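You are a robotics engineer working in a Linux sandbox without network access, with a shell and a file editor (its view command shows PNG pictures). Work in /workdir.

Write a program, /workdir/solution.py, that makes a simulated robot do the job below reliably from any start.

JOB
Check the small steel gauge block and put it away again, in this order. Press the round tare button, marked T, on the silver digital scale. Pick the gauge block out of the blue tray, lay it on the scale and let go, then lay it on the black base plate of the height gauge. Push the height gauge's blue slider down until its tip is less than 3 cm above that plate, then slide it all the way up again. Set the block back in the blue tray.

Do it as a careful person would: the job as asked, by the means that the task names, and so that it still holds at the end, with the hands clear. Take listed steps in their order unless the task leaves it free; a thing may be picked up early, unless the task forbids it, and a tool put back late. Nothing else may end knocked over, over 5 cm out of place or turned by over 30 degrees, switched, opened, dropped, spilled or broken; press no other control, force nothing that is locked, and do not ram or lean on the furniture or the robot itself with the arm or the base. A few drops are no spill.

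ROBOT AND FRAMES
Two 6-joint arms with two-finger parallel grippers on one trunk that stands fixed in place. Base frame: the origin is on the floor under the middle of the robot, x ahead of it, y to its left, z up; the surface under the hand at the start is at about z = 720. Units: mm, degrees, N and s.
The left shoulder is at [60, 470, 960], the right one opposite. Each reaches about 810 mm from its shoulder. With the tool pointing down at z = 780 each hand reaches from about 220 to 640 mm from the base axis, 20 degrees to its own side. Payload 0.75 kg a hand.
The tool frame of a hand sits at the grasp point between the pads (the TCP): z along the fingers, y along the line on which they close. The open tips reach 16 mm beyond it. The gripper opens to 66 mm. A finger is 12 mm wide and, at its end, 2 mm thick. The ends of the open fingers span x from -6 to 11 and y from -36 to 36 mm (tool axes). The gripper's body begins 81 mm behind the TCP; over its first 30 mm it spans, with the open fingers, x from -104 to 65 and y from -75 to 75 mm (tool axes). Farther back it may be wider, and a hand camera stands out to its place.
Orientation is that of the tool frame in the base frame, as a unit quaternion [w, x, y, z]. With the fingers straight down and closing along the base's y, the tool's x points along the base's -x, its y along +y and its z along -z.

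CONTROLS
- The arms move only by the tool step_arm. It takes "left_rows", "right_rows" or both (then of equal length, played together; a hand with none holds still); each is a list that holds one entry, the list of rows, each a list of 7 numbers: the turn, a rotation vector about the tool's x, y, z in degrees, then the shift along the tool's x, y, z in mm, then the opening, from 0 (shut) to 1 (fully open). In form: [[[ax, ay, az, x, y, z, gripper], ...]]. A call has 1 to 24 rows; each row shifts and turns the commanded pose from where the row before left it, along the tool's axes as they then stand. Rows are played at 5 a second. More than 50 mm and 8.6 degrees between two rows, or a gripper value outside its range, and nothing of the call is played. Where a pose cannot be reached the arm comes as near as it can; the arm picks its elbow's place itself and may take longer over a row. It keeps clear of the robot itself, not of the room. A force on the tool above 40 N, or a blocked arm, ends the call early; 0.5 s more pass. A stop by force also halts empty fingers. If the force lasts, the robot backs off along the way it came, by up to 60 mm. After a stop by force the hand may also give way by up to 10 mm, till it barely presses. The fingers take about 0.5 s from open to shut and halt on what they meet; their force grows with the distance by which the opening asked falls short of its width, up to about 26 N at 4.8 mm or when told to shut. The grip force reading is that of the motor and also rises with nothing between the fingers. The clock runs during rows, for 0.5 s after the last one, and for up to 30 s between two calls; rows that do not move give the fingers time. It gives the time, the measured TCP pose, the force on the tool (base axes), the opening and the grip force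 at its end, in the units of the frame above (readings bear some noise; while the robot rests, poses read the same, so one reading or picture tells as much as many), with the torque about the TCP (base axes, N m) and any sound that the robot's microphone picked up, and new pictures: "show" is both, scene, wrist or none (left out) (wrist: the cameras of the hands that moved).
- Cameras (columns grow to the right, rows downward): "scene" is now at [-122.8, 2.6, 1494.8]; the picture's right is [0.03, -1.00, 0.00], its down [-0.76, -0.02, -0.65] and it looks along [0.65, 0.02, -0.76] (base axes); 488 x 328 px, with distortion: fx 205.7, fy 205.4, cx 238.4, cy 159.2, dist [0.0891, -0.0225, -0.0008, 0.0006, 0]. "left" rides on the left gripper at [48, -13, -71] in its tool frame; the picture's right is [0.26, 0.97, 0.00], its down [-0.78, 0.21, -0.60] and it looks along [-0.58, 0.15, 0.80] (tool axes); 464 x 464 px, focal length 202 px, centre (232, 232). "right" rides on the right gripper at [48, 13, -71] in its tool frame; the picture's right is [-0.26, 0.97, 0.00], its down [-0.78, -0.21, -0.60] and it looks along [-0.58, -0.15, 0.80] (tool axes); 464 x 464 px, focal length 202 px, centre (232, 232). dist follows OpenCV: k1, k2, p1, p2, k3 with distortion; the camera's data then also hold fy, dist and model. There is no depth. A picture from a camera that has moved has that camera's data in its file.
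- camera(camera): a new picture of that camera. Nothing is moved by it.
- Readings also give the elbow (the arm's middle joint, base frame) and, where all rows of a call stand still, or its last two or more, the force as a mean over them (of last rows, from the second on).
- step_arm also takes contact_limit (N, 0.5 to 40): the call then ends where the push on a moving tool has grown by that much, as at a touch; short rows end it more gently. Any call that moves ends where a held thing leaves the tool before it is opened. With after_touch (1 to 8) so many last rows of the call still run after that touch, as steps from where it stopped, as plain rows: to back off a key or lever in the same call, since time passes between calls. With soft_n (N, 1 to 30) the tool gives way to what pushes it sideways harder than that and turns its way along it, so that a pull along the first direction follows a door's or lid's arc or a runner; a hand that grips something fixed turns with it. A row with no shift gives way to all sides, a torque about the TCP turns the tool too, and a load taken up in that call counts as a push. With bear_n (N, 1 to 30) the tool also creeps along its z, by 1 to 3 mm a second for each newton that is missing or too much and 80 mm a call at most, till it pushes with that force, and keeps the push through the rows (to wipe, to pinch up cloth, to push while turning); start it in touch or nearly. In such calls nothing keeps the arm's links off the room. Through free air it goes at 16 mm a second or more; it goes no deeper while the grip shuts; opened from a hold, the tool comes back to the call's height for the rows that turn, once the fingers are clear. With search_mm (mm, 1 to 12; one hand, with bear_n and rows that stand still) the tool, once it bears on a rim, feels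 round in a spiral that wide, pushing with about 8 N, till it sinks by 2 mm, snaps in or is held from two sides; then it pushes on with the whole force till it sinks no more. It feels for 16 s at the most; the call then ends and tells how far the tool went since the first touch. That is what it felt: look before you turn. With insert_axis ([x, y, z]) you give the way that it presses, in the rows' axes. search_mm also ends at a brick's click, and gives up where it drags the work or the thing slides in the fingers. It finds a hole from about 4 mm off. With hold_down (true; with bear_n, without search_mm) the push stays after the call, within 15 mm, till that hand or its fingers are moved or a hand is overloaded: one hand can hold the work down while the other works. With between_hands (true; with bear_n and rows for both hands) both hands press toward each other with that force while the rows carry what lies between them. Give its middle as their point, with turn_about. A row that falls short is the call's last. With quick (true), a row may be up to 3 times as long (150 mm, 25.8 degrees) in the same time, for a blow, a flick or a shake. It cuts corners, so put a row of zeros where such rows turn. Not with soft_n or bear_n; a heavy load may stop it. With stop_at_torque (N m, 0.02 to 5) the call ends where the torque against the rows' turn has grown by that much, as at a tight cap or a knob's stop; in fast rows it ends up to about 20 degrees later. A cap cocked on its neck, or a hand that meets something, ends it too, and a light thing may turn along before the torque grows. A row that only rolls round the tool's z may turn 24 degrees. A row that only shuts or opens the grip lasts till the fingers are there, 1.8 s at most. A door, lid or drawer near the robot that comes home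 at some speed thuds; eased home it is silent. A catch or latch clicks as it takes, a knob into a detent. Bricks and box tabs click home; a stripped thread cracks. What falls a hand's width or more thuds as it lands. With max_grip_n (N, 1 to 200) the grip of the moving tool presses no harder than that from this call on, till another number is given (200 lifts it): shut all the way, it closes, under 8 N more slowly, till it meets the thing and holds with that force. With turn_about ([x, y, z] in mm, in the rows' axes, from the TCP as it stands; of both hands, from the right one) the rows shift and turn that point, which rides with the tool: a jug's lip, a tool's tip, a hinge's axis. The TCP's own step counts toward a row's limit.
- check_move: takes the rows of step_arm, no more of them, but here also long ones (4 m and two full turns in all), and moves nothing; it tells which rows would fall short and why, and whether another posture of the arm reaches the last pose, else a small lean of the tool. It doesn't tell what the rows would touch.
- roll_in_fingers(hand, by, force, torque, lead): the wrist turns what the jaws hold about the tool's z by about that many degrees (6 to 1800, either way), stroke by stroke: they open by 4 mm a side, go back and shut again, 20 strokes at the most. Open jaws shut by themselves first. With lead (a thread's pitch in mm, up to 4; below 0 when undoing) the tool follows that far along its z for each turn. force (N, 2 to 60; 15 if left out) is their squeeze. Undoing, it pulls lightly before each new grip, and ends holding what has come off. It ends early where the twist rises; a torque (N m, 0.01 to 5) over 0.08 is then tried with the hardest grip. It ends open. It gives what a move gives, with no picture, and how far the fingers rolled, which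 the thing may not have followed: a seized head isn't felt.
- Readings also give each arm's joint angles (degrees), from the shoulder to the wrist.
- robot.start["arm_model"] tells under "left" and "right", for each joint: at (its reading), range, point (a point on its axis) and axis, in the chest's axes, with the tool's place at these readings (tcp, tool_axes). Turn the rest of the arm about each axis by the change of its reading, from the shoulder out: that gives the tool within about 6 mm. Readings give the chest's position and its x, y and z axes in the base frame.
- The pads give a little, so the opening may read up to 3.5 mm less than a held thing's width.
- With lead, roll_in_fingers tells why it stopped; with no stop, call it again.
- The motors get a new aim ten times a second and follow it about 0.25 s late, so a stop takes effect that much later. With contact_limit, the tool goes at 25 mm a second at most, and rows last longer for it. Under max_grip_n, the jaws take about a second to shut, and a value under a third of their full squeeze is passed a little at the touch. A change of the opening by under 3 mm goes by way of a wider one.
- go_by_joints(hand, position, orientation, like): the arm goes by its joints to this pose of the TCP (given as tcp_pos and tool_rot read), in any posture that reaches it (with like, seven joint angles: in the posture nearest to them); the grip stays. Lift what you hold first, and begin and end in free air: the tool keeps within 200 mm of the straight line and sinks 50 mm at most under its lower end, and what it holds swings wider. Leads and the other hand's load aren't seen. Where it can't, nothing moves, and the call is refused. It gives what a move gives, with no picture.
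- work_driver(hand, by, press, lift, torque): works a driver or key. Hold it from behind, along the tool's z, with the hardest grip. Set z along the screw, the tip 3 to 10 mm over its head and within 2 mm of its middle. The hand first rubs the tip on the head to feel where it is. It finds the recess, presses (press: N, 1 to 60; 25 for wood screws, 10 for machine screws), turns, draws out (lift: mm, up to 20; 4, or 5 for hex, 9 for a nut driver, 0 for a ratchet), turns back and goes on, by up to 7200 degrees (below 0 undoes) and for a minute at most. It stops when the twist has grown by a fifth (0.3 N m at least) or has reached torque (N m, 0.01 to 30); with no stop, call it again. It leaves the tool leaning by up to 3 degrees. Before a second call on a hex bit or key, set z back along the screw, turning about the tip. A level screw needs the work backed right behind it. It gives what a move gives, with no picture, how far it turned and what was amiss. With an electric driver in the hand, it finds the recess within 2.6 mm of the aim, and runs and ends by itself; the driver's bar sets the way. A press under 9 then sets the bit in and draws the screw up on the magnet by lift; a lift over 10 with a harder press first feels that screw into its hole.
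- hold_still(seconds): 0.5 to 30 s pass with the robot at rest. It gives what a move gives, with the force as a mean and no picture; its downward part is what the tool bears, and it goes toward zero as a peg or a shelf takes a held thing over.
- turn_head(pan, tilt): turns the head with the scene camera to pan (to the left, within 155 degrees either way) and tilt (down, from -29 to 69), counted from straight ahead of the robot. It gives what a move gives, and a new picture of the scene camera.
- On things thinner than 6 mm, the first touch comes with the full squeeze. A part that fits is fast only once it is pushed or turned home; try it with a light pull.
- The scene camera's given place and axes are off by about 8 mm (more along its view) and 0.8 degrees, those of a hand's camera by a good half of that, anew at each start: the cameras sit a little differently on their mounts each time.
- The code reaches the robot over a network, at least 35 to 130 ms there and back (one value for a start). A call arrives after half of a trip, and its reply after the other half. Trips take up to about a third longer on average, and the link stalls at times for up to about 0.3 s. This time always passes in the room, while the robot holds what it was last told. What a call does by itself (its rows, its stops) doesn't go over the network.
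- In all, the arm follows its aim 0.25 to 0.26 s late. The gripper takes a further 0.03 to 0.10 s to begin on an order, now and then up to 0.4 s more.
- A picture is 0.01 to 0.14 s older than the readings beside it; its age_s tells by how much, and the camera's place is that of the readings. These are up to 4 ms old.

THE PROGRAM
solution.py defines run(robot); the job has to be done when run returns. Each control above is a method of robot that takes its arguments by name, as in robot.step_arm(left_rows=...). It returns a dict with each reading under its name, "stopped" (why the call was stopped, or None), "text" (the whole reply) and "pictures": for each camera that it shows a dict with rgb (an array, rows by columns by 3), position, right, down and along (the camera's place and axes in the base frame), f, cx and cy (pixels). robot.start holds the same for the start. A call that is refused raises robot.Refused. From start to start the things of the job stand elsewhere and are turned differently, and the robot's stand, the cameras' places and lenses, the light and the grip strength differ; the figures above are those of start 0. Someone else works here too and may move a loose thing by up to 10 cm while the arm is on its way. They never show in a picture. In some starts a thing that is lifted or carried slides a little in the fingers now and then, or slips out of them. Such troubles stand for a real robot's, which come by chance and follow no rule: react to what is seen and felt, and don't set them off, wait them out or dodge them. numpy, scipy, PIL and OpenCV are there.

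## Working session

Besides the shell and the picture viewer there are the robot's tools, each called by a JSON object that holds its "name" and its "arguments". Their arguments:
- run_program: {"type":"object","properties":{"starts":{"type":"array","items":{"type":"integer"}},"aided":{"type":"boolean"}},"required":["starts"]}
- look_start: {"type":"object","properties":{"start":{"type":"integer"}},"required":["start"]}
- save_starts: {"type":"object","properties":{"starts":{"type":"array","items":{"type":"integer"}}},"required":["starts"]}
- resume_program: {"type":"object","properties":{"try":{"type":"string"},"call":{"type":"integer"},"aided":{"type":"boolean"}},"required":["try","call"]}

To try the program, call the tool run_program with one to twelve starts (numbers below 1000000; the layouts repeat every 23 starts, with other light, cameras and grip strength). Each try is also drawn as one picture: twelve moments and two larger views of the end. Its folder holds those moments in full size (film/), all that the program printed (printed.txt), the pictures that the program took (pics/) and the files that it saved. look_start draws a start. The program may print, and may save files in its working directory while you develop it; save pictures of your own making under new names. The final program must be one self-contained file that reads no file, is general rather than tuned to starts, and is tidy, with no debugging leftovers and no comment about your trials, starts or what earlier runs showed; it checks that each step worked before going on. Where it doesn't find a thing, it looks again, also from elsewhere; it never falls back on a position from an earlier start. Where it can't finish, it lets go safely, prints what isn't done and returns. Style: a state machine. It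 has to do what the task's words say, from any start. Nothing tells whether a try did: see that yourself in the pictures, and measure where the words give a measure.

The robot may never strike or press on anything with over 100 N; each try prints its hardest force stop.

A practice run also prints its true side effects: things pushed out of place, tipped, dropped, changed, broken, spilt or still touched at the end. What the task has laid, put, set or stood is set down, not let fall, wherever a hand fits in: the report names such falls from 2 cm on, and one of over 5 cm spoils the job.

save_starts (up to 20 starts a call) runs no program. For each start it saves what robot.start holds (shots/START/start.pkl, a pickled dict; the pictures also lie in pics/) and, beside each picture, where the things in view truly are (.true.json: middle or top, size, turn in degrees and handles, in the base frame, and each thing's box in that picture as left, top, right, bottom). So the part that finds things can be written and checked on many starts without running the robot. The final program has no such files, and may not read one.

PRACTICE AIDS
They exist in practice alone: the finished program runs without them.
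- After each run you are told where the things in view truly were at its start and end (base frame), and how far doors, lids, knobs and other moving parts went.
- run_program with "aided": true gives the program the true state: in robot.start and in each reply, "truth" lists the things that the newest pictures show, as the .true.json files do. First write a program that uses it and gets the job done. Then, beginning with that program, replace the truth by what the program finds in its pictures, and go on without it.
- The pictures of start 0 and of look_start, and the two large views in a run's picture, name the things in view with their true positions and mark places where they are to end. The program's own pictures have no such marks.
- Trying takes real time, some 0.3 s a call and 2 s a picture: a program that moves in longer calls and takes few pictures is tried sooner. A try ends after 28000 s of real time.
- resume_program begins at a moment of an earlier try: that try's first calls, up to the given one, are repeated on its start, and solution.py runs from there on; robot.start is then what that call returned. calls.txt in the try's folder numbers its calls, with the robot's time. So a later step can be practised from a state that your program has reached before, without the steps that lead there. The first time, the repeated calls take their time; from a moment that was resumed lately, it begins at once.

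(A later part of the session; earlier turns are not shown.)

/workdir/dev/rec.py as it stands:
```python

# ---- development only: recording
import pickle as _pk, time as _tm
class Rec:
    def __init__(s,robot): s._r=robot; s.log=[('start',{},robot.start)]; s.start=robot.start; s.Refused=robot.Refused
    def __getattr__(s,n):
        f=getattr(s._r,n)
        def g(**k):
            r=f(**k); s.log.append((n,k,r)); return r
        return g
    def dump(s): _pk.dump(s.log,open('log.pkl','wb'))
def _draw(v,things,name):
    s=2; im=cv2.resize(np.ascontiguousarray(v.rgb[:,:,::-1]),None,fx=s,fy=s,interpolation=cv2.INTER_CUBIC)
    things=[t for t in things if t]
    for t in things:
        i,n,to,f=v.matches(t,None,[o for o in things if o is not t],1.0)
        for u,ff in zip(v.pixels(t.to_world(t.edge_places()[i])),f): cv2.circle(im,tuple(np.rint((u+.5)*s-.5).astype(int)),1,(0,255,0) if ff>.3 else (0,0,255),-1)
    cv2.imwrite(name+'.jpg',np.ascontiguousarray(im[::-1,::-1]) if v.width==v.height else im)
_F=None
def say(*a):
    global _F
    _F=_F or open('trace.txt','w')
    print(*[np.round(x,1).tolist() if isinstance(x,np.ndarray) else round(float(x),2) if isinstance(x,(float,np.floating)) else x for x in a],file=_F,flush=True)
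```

```bash
cd /workdir; cat dev/mk.sh; wc -l src/*.py; ls
```

```text
cd /workdir
if [ "$1" = final ]; then cat src/*.py > solution.py; else cat src/*.py dev/rec.py dev/dbg.py > solution.py; fi
python -c "exec(open('solution.py').read())"
   93 src/a_head.py
  173 src/b_models.py
  287 src/d_vision.py
   54 src/e_camera.py
   80 src/f_arm.py
  173 src/g_hand.py
  194 src/h_bench.py
  284 src/i_plan.py
  468 src/j_job.py
 1806 total
dev
pics
runs
shots
solution.py
src
start0
v
```

```bash
cd /workdir; cat src/a_head.py src/b_models.py src/d_vision.py
```

```text
"""Tare the scale, weigh and gauge the steel block, and put it back in its tray.

Things are found by fitting wire models of them to the edges in the pictures.  The same fit
tells how the hand really lies to the bench, so the arms' soft joints are made up for at each
look.  Poses are chosen by reach and clearance, and a state machine runs and checks the steps.
"""
import collections
import contextlib
import copy
import enum
import functools
import itertools
import math

import cv2
import numpy as np
from scipy.spatial.transform import Rotation

BENCH = 720.0
EX, EY, EZ = np.eye(3)


# ---------------------------------------------------------------- geometry

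def turn(vector):
    """Rotation matrix of a rotation vector in degrees."""
    return cv2.Rodrigues(np.radians(np.asarray(vector, float)))[0]


def turn_vector(rot):
    return Rotation.from_matrix(rot).as_rotvec(degrees=True)


def yawed(angle):
    return turn(angle * EZ)


def wrap(angle, period=360.0):
    return (angle + period / 2) % period - period / 2


def nearest_rotation(matrix):
    u, _, v = np.linalg.svd(matrix)
    return u @ v


def norm(vector):
    return float(np.linalg.norm(vector))


def span(reach, step):
    return np.arange(-int(reach / step), int(reach / step) + 1) * float(step)


def stages(start, end, step):
    return np.linspace(start, end, 1 + math.ceil(abs(end - start) / step))[1:]


def grid(*axes):
    return np.array(list(itertools.product(*axes)), float)


def axes_of(picture):
    return np.array([picture["right"], picture["down"], picture["along"]], float).T


class Pose:
    """Place and turn of a tool."""

    def __init__(self, place, rot):
        self.place = np.array(place, float)
        self.rot = rot

    def to_world(self, local):
        return np.asarray(local) @ self.rot.T + self.place

    def to_local(self, points):
        return (np.asarray(points) - self.place) @ self.rot

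    def shifted(self, vector):
        return Pose(self.place + vector, self.rot)

    def raised(self, height):
        return self.shifted(height * EZ)

    def backed(self, distance):
        return self.shifted(-distance * self.rot[:, 2])

    def line_to(self, other, step, degrees=7.0):
        """Evenly spaced poses on the straight way to another one."""
        shift, twist = other.place - self.place, turn_vector(other.rot @ self.rot.T)
        count = max(1, math.ceil(norm(shift) / step), math.ceil(norm(twist) / degrees))
        return [Pose(self.place + shift * i / count, turn(twist * i / count) @ self.rot) for i in range(1, count + 1)]


# ---------------------------------------------------------------- models of the things

# What sets the inside of an outline off from its outside: weights of (light, blue, green).
ANY, BLUE, DARK, PALE = range(4)
CONTRAST = [None, (0, 1, 0), (-0.6, 0, 0), (0.1, -0.7, 0)]
EDGE = np.dtype([("at", "3f4"), ("along", "3f4"), ("out", "3f4"), ("face1", "3f4"), ("face2", "3f4"),
                 ("kind", "i4"), ("flat", "?"), ("slides", "?")])


def edge_points(at, along, out, face1, face2, kind, flat=False):
    edges = np.zeros(len(at), EDGE)
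    for name, value in zip(EDGE.names, (at, along, out, face1, face2, kind, flat)):
        edges[name] = value
    return edges


def rounded(centre, u, v, half_u, half_v, radius, step):
    """Points and outward directions round a rectangle with rounded corners."""
    points, outs = [], []
    for a, b, half_a, half_b in ((u, v, half_u, half_v), (v, -u, half_v, half_u),
                                 (-u, -v, half_u, half_v), (-v, u, half_v, half_u)):
        count = round(2 * (half_b - radius) / step)
        for i in range(count):
            points.append(a * half_a + b * (half_b - radius) * ((2 * i + 1) / count - 1))
            outs.append(a)
        count = round(math.pi / 2 * radius / step)
        for i in range(count):
            angle = (i + 0.5) / count * math.pi / 2
            outs.append(a * math.cos(angle) + b * math.sin(angle))
            points.append(a * (half_a - radius) + b * (half_b - radius) + radius * outs[-1])
    return np.add(centre, points), np.array(outs)


def mark(centre, u, v, half_u, half_v, radius, kind, step):
    """The outline of something printed on a face."""
    at, out = rounded(centre, u, v, half_u, half_v, radius, step)
    face = np.cross(u, v)
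    return edge_points(at, np.cross(face, out), out, face, face, kind, True)


def rim(centre, half_x, half_y, radius, kind, step, up=1):
    """The level edge round the top (up 1) or the foot (up -1) of a body."""
    at, out = rounded(centre, EX, EY, half_x, half_y, radius, step)
    return edge_points(at, np.cross(EZ, out), out + up * EZ, out, up * EZ, kind)


def cuboid(centre, half, kind, step):
    parts = [rim(np.add(centre, up * half[2] * EZ), half[0], half[1], 0, kind, step, up) for up in (1, -1)]
    count = round(2 * half[2] / step)
    for sx, sy in itertools.product((1, -1), repeat=2):
        at = [np.add(centre, np.multiply(half, (sx, sy, (2 * i + 1) / count - 1))) for i in range(count)]
        if at:
            parts.append(edge_points(at, EZ, sx * EX + sy * EY, sx * EX, sy * EY, kind))
    return np.concatenate(parts)


def sliding(edges):
    edges["slides"] = True
    return edges


class Model:
    """Edges, solid boxes (centre, half size, slides) and plain faces (points, surface) of a thing."""

    def __init__(self, edges, boxes, faces=(), symmetry=360, error=0.0):
        self.edges = np.concatenate(edges)
        self.boxes = boxes
        self.faces = faces
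        self.symmetry = symmetry
        self.error = error


class Thing:
    """A model standing level at a place; travel is how far its sliding part is down."""

    def __init__(self, model, x, y, yaw, z=BENCH, travel=0.0):
        self.model = model
        self.place = np.array([x, y, z], float)
        self.yaw = yaw
        self.travel = travel
        self.score = self.seen = self.evidence = 0.0

    def moved(self, dx=0.0, dy=0.0, dyaw=0.0, dtravel=0.0):
        return Thing(self.model, self.place[0] + dx, self.place[1] + dy, self.yaw + dyaw,
                     self.place[2], self.travel + dtravel)

    def to_world(self, local):
        return np.asarray(local) @ yawed(self.yaw).T + self.place

    def to_local(self, points):
        return (points - self.place) @ yawed(self.yaw)

    def edge_places(self):
        edges = self.model.edges
        return edges["at"] - np.outer(edges["slides"], self.travel * EZ)

    def boxes(self):
        for centre, half, slides in self.model.boxes:
            yield np.subtract(centre, slides * self.travel * EZ), np.array(half, float)

    def distance(self, points):
        """Distance of each point from the solid parts, below 0 inside."""
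        local = self.to_local(points)
        nearest = np.full(local.shape[:-1], np.inf)
        for centre, half in self.boxes():
            gap = np.abs(local - centre) - half
            outside = np.linalg.norm(np.maximum(gap, 0), axis=-1)
            nearest = np.minimum(nearest, outside + np.minimum(gap.max(-1), 0))
        return nearest

    def hides(self, points, eye):
        """Which points have a solid part between them and the eye."""
        start = self.to_local(points)
        way = self.to_local(eye) - start
        way[np.abs(way) < 1e-6] = 1e-6
        hidden = np.zeros(len(points), bool)
        for centre, half in self.boxes():
            half = np.maximum(half - 1.5, 0.3)
            low, high = (centre - half - start) / way, (centre + half - start) / way
            enter, leave = np.minimum(low, high).max(1), np.maximum(low, high).min(1)
            hidden |= (enter < leave) & (enter < 1) & (enter * np.linalg.norm(way, axis=1) > 4)
        return hidden


TRAY_FLOOR, TRAY_RIM, PAN_TOP, PLATE_TOP = 4.0, 35.0, 18.0, 40.0
BUTTON = np.array([-86.0, -55.3, 21.0])
TAB, TAB_HALF = np.array([62.0, -50.0, 192.0]), (13.0, 13.5, 6.0)
TIP, STROKE = np.array([8.0, 0.0, 130.0]), 90.0

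TRAY = Model(
    [rim((0, 0, TRAY_RIM), 72.5, 57, 8.5, BLUE, 7), rim((0, 0, 1), 70.8, 55.2, 7.5, BLUE, 9, -1)],
    [((s * 71, 0, 17.5), (1.5, 57.5, 17.5), 0) for s in (1, -1)]
    + [((0, s * 56, 17.5), (72.5, 1.5, 17.5), 0) for s in (1, -1)] + [((0, 0, 2), (72, 57, 2), 0)],
    [(grid((-50, 0, 50), (-38, 38), [25]), "blue plastic")], 180)
SCALE = Model(
    [rim((0, 0, 17.5), 110, 84.8, 20.3, ANY, 11), mark((-86.2, 0, PAN_TOP), EX, EY, 12.1, 30.5, 0, ANY, 6.2),
     mark(BUTTON - 2 * EZ, EX, EY, 9, 9, 9, DARK, 3.5)],
    [((0, 0, 9), (110, 85, 9), 0)],
    [(grid((-48, -10, 30, 70), (-55, 0, 55), [PAN_TOP]), "steel")])
GAUGE = Model(
    [cuboid((0, 0, 20), (90, 85, 20), ANY, 13.1), rim((67.7, 0, 52.7), 20, 29, 0, DARK, 8),
     rim((67.7, 0, PLATE_TOP), 20, 29, 0, DARK, 8, -1), cuboid((66.3, 0, 162), (5.2, 12, 108), ANY, 13)[-68:],
     cuboid((66.3, 0, 277), (10, 16, 1.8), DARK, 8), sliding(cuboid((62, 0, 193), (19, 32.8, 29), BLUE, 7)),
     sliding(mark((41.5, 0, 198.8), EZ, EY, 10.4, 27.7, 0, PALE, 5)), sliding(cuboid(TAB, TAB_HALF, ANY, 6))],
    [((0, 0, 20), (90, 85, 20), 0), ((67.7, 0, 46), (20, 29, 6), 0), ((66.3, 0, 160), (5.2, 12, 119), 0),
     ((62, 0, 193), (19, 32.8, 29), 1), ((22, 0, 168), (22, 5, 5), 1), ((8, 0, 148), (4, 4, 18), 1),
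     (TAB, TAB_HALF, 1)],
    [(grid((-60, -25, 10), (-55, 0, 55), [PLATE_TOP]), "stone")], error=1.0)


def block_model(half, lean=0, twist=0):
    """The block with these half sizes, lying twisted by an angle on a slope that rises toward x by another."""
    rot, edges = turn(-lean * EY) @ yawed(twist), cuboid((0, 0, 0), half, ANY, 2.5)
    extent = np.abs(rot) @ half
    for name in ("at", "along", "out", "face1", "face2"):
        edges[name] = edges[name] @ rot.T
    edges["at"] += extent[2] * EZ
    top = grid((-0.65, -0.35, 0.35, 0.65), (-0.45, 0, 0.45), [1]) * half @ rot.T + extent[2] * EZ
    model = Model([edges], [], [(top, "polish")], symmetry=360 if lean else 180)
    model.half, model.sides = extent, 2 * rot * half @ rot.T
    return model


BLOCK = block_model((17.5, 10, 4.5))
BLOCK_LIES = [BLOCK, block_model((17.5, 4.5, 10)), block_model((10, 4.5, 17.5))]
LEANING = {twist: block_model(BLOCK.half, 34, twist) for twist in (-36, -18, 0, 18, 36)}
MODELS = {"tray": TRAY, "scale": SCALE, "gauge": GAUGE}
# Where a block can lie on each thing: middle and half size of the whole top, and of the part meant for it.
TOPS = {"tray": ((0, 0, TRAY_FLOOR), (70, 55)), "scale": ((0, 0, PAN_TOP), (115, 90)),
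        "gauge": ((0, 0, PLATE_TOP), (95, 90))}
BEDS = {"tray": TOPS["tray"], "scale": ((18, 0, PAN_TOP), (70, 73)), "gauge": ((-27, 0, PLATE_TOP), (60, 75))}


# ---------------------------------------------------------------- vision

CHANCE = 0.2
BINS = 16
DIRECTIONS = [(math.cos(2 * math.pi * i / BINS), math.sin(2 * math.pi * i / BINS)) for i in range(BINS)]


def stroke(cos, sin, half):
    """A line kernel."""
    way = np.rint([half * cos, half * sin]).astype(int)
    return cv2.line(np.zeros((2 * half + 1,) * 2, np.uint8), tuple(half - way), tuple(half + way), 1)


def strength(across, along, kind):
    """How much of an edge of that kind the steps in (light, blue, green) make, from 0 to 1."""
    if kind == ANY:
        across, along = (np.sqrt(a[0] ** 2 + 1.7 * a[1] ** 2 + 4 * a[2] ** 2) for a in (across, along))
    else:
        across, along = (sum(w * c for w, c in zip(CONTRAST[kind], a) if w) for a in (across, along))
    step = np.maximum(across - 0.8 * np.abs(along) - 0.008, 0)
    return step / (step + 0.035)


def ramp(value, zero, one):
    return np.clip((value - zero) / (one - zero), 0, 1)


class View:
    """A picture with its camera; level holds the turns about x and y and the rise that set it right."""

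    def __init__(self, picture, rot, eye, pivot, blind=None):
        rgb = np.asarray(picture["rgb"])
        self.f = float(picture["f"])
        self.centre = np.array([picture["cx"] - 0.5, picture["cy"] - 0.5])
        if "dist" in picture:
            lens = np.array([[self.f, 0, self.centre[0]], [0, picture.get("fy", self.f), self.centre[1]], [0, 0, 1]])
            ideal = lens.copy()
            ideal[1, 1] = self.f
            rgb = cv2.undistort(rgb, lens, np.asarray(picture["dist"], float), None, ideal)
        self.rgb = rgb
        self.height, self.width = rgb.shape[:2]
        red, green, blue = cv2.split(np.log(cv2.GaussianBlur(rgb.astype(np.float32), (0, 0), 0.7) + 12))
        chroma = [cv2.GaussianBlur(c, (0, 0), 0.7) for c in (blue - red, green - (red + blue) / 2)]
        self.channels = [(red + green + blue) / 3] + chroma
        self.gx = np.array([cv2.Sobel(c, cv2.CV_32F, 1, 0, scale=1 / 8) for c in self.channels])
        self.gy = np.array([cv2.Sobel(c, cv2.CV_32F, 0, 1, scale=1 / 8) for c in self.channels])
        self.clear = np.zeros((self.height, self.width), bool)
        self.clear[3:-3, 3:-3] = True
        if blind is not None:
            self.clear &= ~blind
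        self.rot, self.eye, self.pivot = rot, eye, pivot
        self.level = np.zeros(3)
        self.strengths, self.maps = None, {}

    def camera(self, level=None):
        level = self.level if level is None else level
        tip = turn([level[0], level[1], 0])
        return tip @ self.rot, self.pivot + tip @ (self.eye - self.pivot) + level[2] * EZ

    def pixels(self, points, level=None):
        rot, eye = self.camera(level)
        local = (points - eye) @ rot
        return self.f * local[..., :2] / np.maximum(local[..., 2:], 1) + self.centre

    def sample(self, image, pixels):
        col, row = np.rint(np.clip(pixels, 0, [self.width - 1, self.height - 1])).astype(int).T
        return image[row, col].T

    def shows(self, pixels):
        return self.sample(self.clear, pixels)

    def telling(self):
        """The pixels that can tell of an edge: in sight, and not washed out by glare."""
        light = self.channels[0]
        glare = light > max(np.percentile(light, 99.5) - 0.035, math.log(215))
        return self.clear & (cv2.erode(glare.astype(np.uint8), np.ones((5, 5))) == 0)

    def apart_from(self, things):
        """The same view, in which the edges of these things tell of nothing else."""
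        taken = np.zeros(self.clear.shape, np.uint8)
        for thing in things:
            index = self.matches(thing, None, [other for other in things if other is not thing], 1.0)[0]
            middles = thing.to_world(thing.edge_places()[index])
            ways = 5 * thing.model.edges["along"][index] @ yawed(thing.yaw).T
            for middle, way in zip(middles, ways):
                start, end = np.rint(self.pixels(np.array([middle - way, middle + way]))).astype(int).tolist()
                cv2.line(taken, start, end, 1, round(2 + 2.5 * self.f / norm(middle - self.eye)))
        other = copy.copy(self)
        other.telling, other.maps = self.telling & (taken == 0), {}
        return other

    def sight(self, thing, shifts, level=None, keep=slice(None)):
        """For each shift of the thing and each edge point: pixel, outward normal, kind, facing."""
        rot, eye = self.camera(level)
        edges = thing.model.edges[keep]
        into = (yawed(thing.yaw).T @ rot).astype(np.float32)
        at = (thing.edge_places()[keep] @ into + (thing.place - eye) @ rot).astype(np.float32)
        shifts = (shifts @ rot).astype(np.float32)

        def dot(vectors):
            return shifts @ vectors.T + (at * vectors).sum(1)

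        along = edges["along"] @ into
        x, y, z = (shifts[:, None, i] + at[:, i] for i in range(3))
        side = np.sign(dot(np.cross(edges["out"] @ into, along)))
        normal_x = side * (along[:, 1] * z - along[:, 2] * y)
        normal_y = side * (along[:, 2] * x - along[:, 0] * z)
        front1, front2 = dot(edges["face1"] @ into) < 0, dot(edges["face2"] @ into) < 0
        kind = np.where(edges["flat"] | (front1 != front2), edges["kind"], ANY)
        zoom = self.f / np.maximum(z, 1)
        centre = self.centre.astype(np.float32)
        return x * zoom + centre[0], y * zoom + centre[1], normal_x, normal_y, kind, (front1 | front2) & (z > 15)

    def strength_maps(self, slack):
        """Edge strength in per cent by kind and direction, as found within slack pixels; -1 where blind."""
        if self.strengths is None:
            self.strengths = np.empty((len(CONTRAST), BINS, self.height, self.width), np.uint8)
            for i, (cos, sin) in enumerate(DIRECTIONS):
                across, along = -(cos * self.gx + sin * self.gy), cos * self.gy - sin * self.gx
                smear = stroke(-sin, cos, 2)
                for kind in range(len(CONTRAST)):
                    found = strength(across, along, kind) * self.clear
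                    self.strengths[kind, i] = np.rint(100 * cv2.filter2D(found, -1, smear / smear.sum()))
        if slack not in self.maps:
            maps = [[cv2.dilate(found, stroke(*way, slack)) for found, way in zip(kind, DIRECTIONS)]
                    for kind in self.strengths]
            self.maps[slack] = np.where(self.telling, np.array(maps, np.int8), np.int8(-1))
        return self.maps[slack]

    def surfaces(self):
        """How much each pixel looks like each kind of surface, with the room taken as grey."""
        light, blue, green = (c - np.median(c[self.clear]) for c in self.channels)
        slope = np.hypot(self.gx[0], self.gy[0])
        plain = ramp(slope, 0.09, 0.04) * ramp(np.abs(blue), 0.28, 0.16)
        return {"blue plastic": ramp(blue, 0.16, 0.28) * ramp(green, -0.045, -0.025),
                "steel": plain * ramp(light, -0.55, -0.1), "stone": plain * ramp(light, 0.7, 0.35),
                "polish": ramp(slope, 0.2, 0.08) * ramp(green, 0.07, 0.04) * ramp(blue, -0.6, -0.4)}

    def likeness(self, thing, shifts=np.zeros((1, 3))):
        """How far the thing's plain faces look as they should, at each shift."""
        result = np.ones(len(shifts))
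        for points, surface in thing.model.faces:
            pixels = self.pixels(thing.to_world(points) + shifts[:, None])
            shown = self.shows(pixels)
            result *= (self.sample(self.surfaces[surface], pixels) * shown).sum(1) / np.maximum(shown.sum(1), 3)
        return result

    def rate(self, thing, shifts, level, slack):
        """Mean edge strength of the thing at each shift, lowered where some of it is out of sight."""
        keep = slice(None, None, 1 + len(thing.model.edges) // 130)
        col, row, normal_x, normal_y, kind, facing = self.sight(thing, shifts, level, keep)
        direction = np.rint(np.arctan2(normal_y, normal_x) * (BINS / 2 / math.pi)).astype(np.int32) % BINS
        col = np.clip(col + 0.5, 0, self.width - 1).astype(np.int32)
        row = np.clip(row + 0.5, 0, self.height - 1).astype(np.int32)
        found = self.strength_maps(slack).ravel()[((kind * BINS + direction) * self.height + row) * self.width + col]
        seen = facing & (found >= 0)
        return (found * seen).sum(1) / 100 / (0.4 * seen.sum(1) + 0.6 * facing.sum(1) + 0.08 * seen.shape[1])

    def search(self, guess, shifts, turns, levels, slack, count, by_surface=False):
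        """The likeliest few (thing, level) among these shifts and turns of a guess and these levels."""
        tries = list(itertools.product(turns, levels))
        rates = np.array([self.rate(guess.moved(dyaw=angle), shifts, level, slack) for angle, level in tries])
        if by_surface:
            rates *= np.array([self.likeness(guess.moved(dyaw=angle), shifts) for angle, _ in tries])
        apart = 0.1 * np.ptp(guess.model.edges["at"][:, :2], axis=0).max()
        found = []
        while len(found) < count and rates.max() > 0:
            i, j = np.unravel_index(rates.argmax(), rates.shape)
            angle, level = tries[i]
            found.append((guess.moved(shifts[j, 0], shifts[j, 1], angle), level))
            alike = [abs(wrap(a - angle, guess.model.symmetry)) < 15 and norm(lv - level) < 0.1 for a, lv in tries]
            rates[np.ix_(alike, np.linalg.norm(shifts - shifts[j], axis=1) < apart)] = 0
        return found

    def edges_near(self, pixels, normals, grain, kinds, reach):
        """For each point the strongest edge within reach grains along its normal, and its strength."""
        steps = span(reach + 1, 0.5)
        tangents = normals[:, ::-1] * [-1, 1]
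        line = pixels[:, None] + steps[None, :, None] * (grain * normals)[:, None]
        lines = [(line + aside * tangents[:, None]).astype(np.float32) for aside in (-1.5, 0, 1.5)]
        gx, gy = (np.array([sum(cv2.remap(c, at, None, cv2.INTER_LINEAR) for at in lines) / 3 for c in slope])
                  for slope in (self.gx, self.gy))
        across, along = -(normals[:, :1] * gx + normals[:, 1:] * gy), normals[:, :1] * gy - normals[:, 1:] * gx
        found = self.shows(line).astype(float)
        for kind in set(kinds):
            found[kinds == kind] *= strength(across[:, kinds == kind], along[:, kinds == kind], kind)
        left, mid, right = found[:, :-2], found[:, 1:-1], found[:, 2:]
        peak = mid * (mid >= left) * (mid >= right)
        best = (np.arange(len(pixels)), (peak * np.exp(-0.5 * (steps[1:-1] / reach) ** 2)).argmax(1))
        finer = 0.25 * (right - left)[best] / np.maximum((2 * mid - left - right)[best], 1e-6)
        return pixels + (steps[1:-1][best[1]] + np.clip(finer, -0.25, 0.25))[:, None] * grain * normals, peak[best]

    def matches(self, thing, level, others, reach):
        """The thing's edge points in sight: index, normal per grain, matching pixel, strength.

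        A grain is a pixel, or close by as many pixels as the model's own error makes.
        """
        col, row, normal_x, normal_y, kind, facing = (a[0] for a in self.sight(thing, np.zeros((1, 3)), level))
        pixels, normals = np.stack([col, row], 1), np.stack([normal_x, normal_y], 1)
        points, eye = thing.to_world(thing.edge_places()), self.camera(level)[1]
        index = np.flatnonzero(facing & self.sample(self.telling, pixels))
        for other in [thing] + others:
            index = index[~other.hides(points[index], eye)]
        normals = normals[index] / np.maximum(np.linalg.norm(normals[index], axis=1, keepdims=True), 1e-9)
        if not len(index):
            return index, normals, normals, np.zeros(0)
        grain = np.maximum(thing.model.error * self.f / np.linalg.norm(points[index] - eye, axis=1, keepdims=True), 1)
        return (index, normals / grain) + self.edges_near(pixels[index], normals, grain, kind[index], reach)

    def fit(self, guesses, spreads, level, level_spread, reaches, others=()):
        """Fit things (x, y, yaw, travel) and the level together; returns both, with scores."""
        spread = np.concatenate([level_spread, *spreads]) + 1e-3
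        change = np.r_[level - self.level, np.zeros(4 * len(guesses))]

        def moved(change):
            return [g.moved(*change[3 + 4 * i:7 + 4 * i]) for i, g in enumerate(guesses)], self.level + change[:3]

        def match_all(reach):
            things, level = moved(change)
            return [self.matches(t, level, [o for o in things if o is not t] + list(others), reach) for t in things]

        for reach in reaches:
            found = match_all(reach)

            def misses(change):
                things, level = moved(change)
                return np.concatenate([((self.pixels(t.to_world(t.edge_places()[index]), level) - to) * normals).sum(1)
                                       for t, (index, normals, to, _) in zip(things, found)])

            miss = misses(change)
            slopes = np.array([(misses(change + 0.01 * e) - miss) / 0.01 for e in np.eye(len(change))]).T
            step = robust_step(miss, slopes, np.concatenate([f[3] for f in found]), reach, change, spread)
            change = change + step
        things, level = moved(change)
        for thing, (index, _, _, found) in zip(things, match_all(1.0)):
            thing.seen = len(index) / len(thing.model.edges)
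            thing.score = found.sum() / (len(index) + 0.04 * len(thing.model.edges))
            thing.evidence = (found - CHANCE).sum() / len(thing.model.edges)
        return things, level

    def share(self, thing, level, index):
        """How much of what faces the camera these edge points make."""
        return len(index) / max(self.sight(thing, np.zeros((1, 3)), level)[-1].sum(), 1)

    def proof(self, thing, level):
        """A stricter score, for wide searches: each side of the thing must show, and its faces look right."""
        index, _, _, found = self.matches(thing, level, [], 1.0)
        out = thing.model.edges["out"][index]
        sides = np.rint(np.arctan2(out[:, 1], out[:, 0]) / (math.pi / 2)).astype(int) % 4
        counts = np.bincount(sides, minlength=4)
        weights = np.minimum(counts, 10) + 1e-6
        mean = np.exp(np.average(np.log(np.bincount(sides, found, 4) / np.maximum(counts, 1) + 0.05), weights=weights))
        return (mean - 0.05) * math.sqrt(self.share(thing, level, index)) * self.likeness(thing)[0]

    def block_proof(self, block, level, others):
        """The same for a block: each edge must show, above all those of its outline, and end at its corners."""
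        index, normals, _, found = self.matches(block, level, others, 1.0)
        if len(index) < 3:
            return 0.0
        edges = block.model.edges[index]
        edge = np.unique(edges["out"], axis=0, return_inverse=True)[1].ravel()

        def mean(values):
            return np.bincount(edge, values) / np.bincount(edge)

        ways = edges["along"] @ block.model.sides
        before, own, after = (self.pixels(block.to_world(edges["at"] + i * ways), level) for i in (-1, 0, 1))
        beyond = np.maximum(*(mean(self.edges_near(at, normals, 1, edges["kind"], 1.0)[1]) for at in (before, after)))
        to_eye = block.to_local(self.camera(level)[1]) - edges["at"]
        outline = (to_eye * edges["face1"]).sum(1) * (to_eye * edges["face2"]).sum(1) < 0
        weights = np.minimum(mean(np.linalg.norm(after - own, axis=1)), 15) * (0.4 + 0.6 * mean(outline))
        rate = np.exp(np.average(np.log(np.maximum(mean(found) - 0.5 * beyond, 0) + 0.05), weights=weights)) - 0.05
        return rate * self.share(block, level, index) * self.likeness(block)[0]


def robust_step(miss, slopes, trust, reach, change, spread):
    """A least-squares step that discounts stray edges and is held back by the prior spreads."""
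    step = np.zeros(len(change))
    for width in (0.8, 0.5, 0.35, 0.35):
        weight = 0.5 * trust / (1 + ((miss + slopes @ step) / (width * reach + 0.2)) ** 2) ** 2 / max(1, reach / 3)
        normal = slopes.T @ (slopes * weight[:, None]) + np.diag(spread ** -2.0)
        step = -np.linalg.solve(normal, slopes.T @ (weight * miss) + change / spread ** 2)
    return step
```

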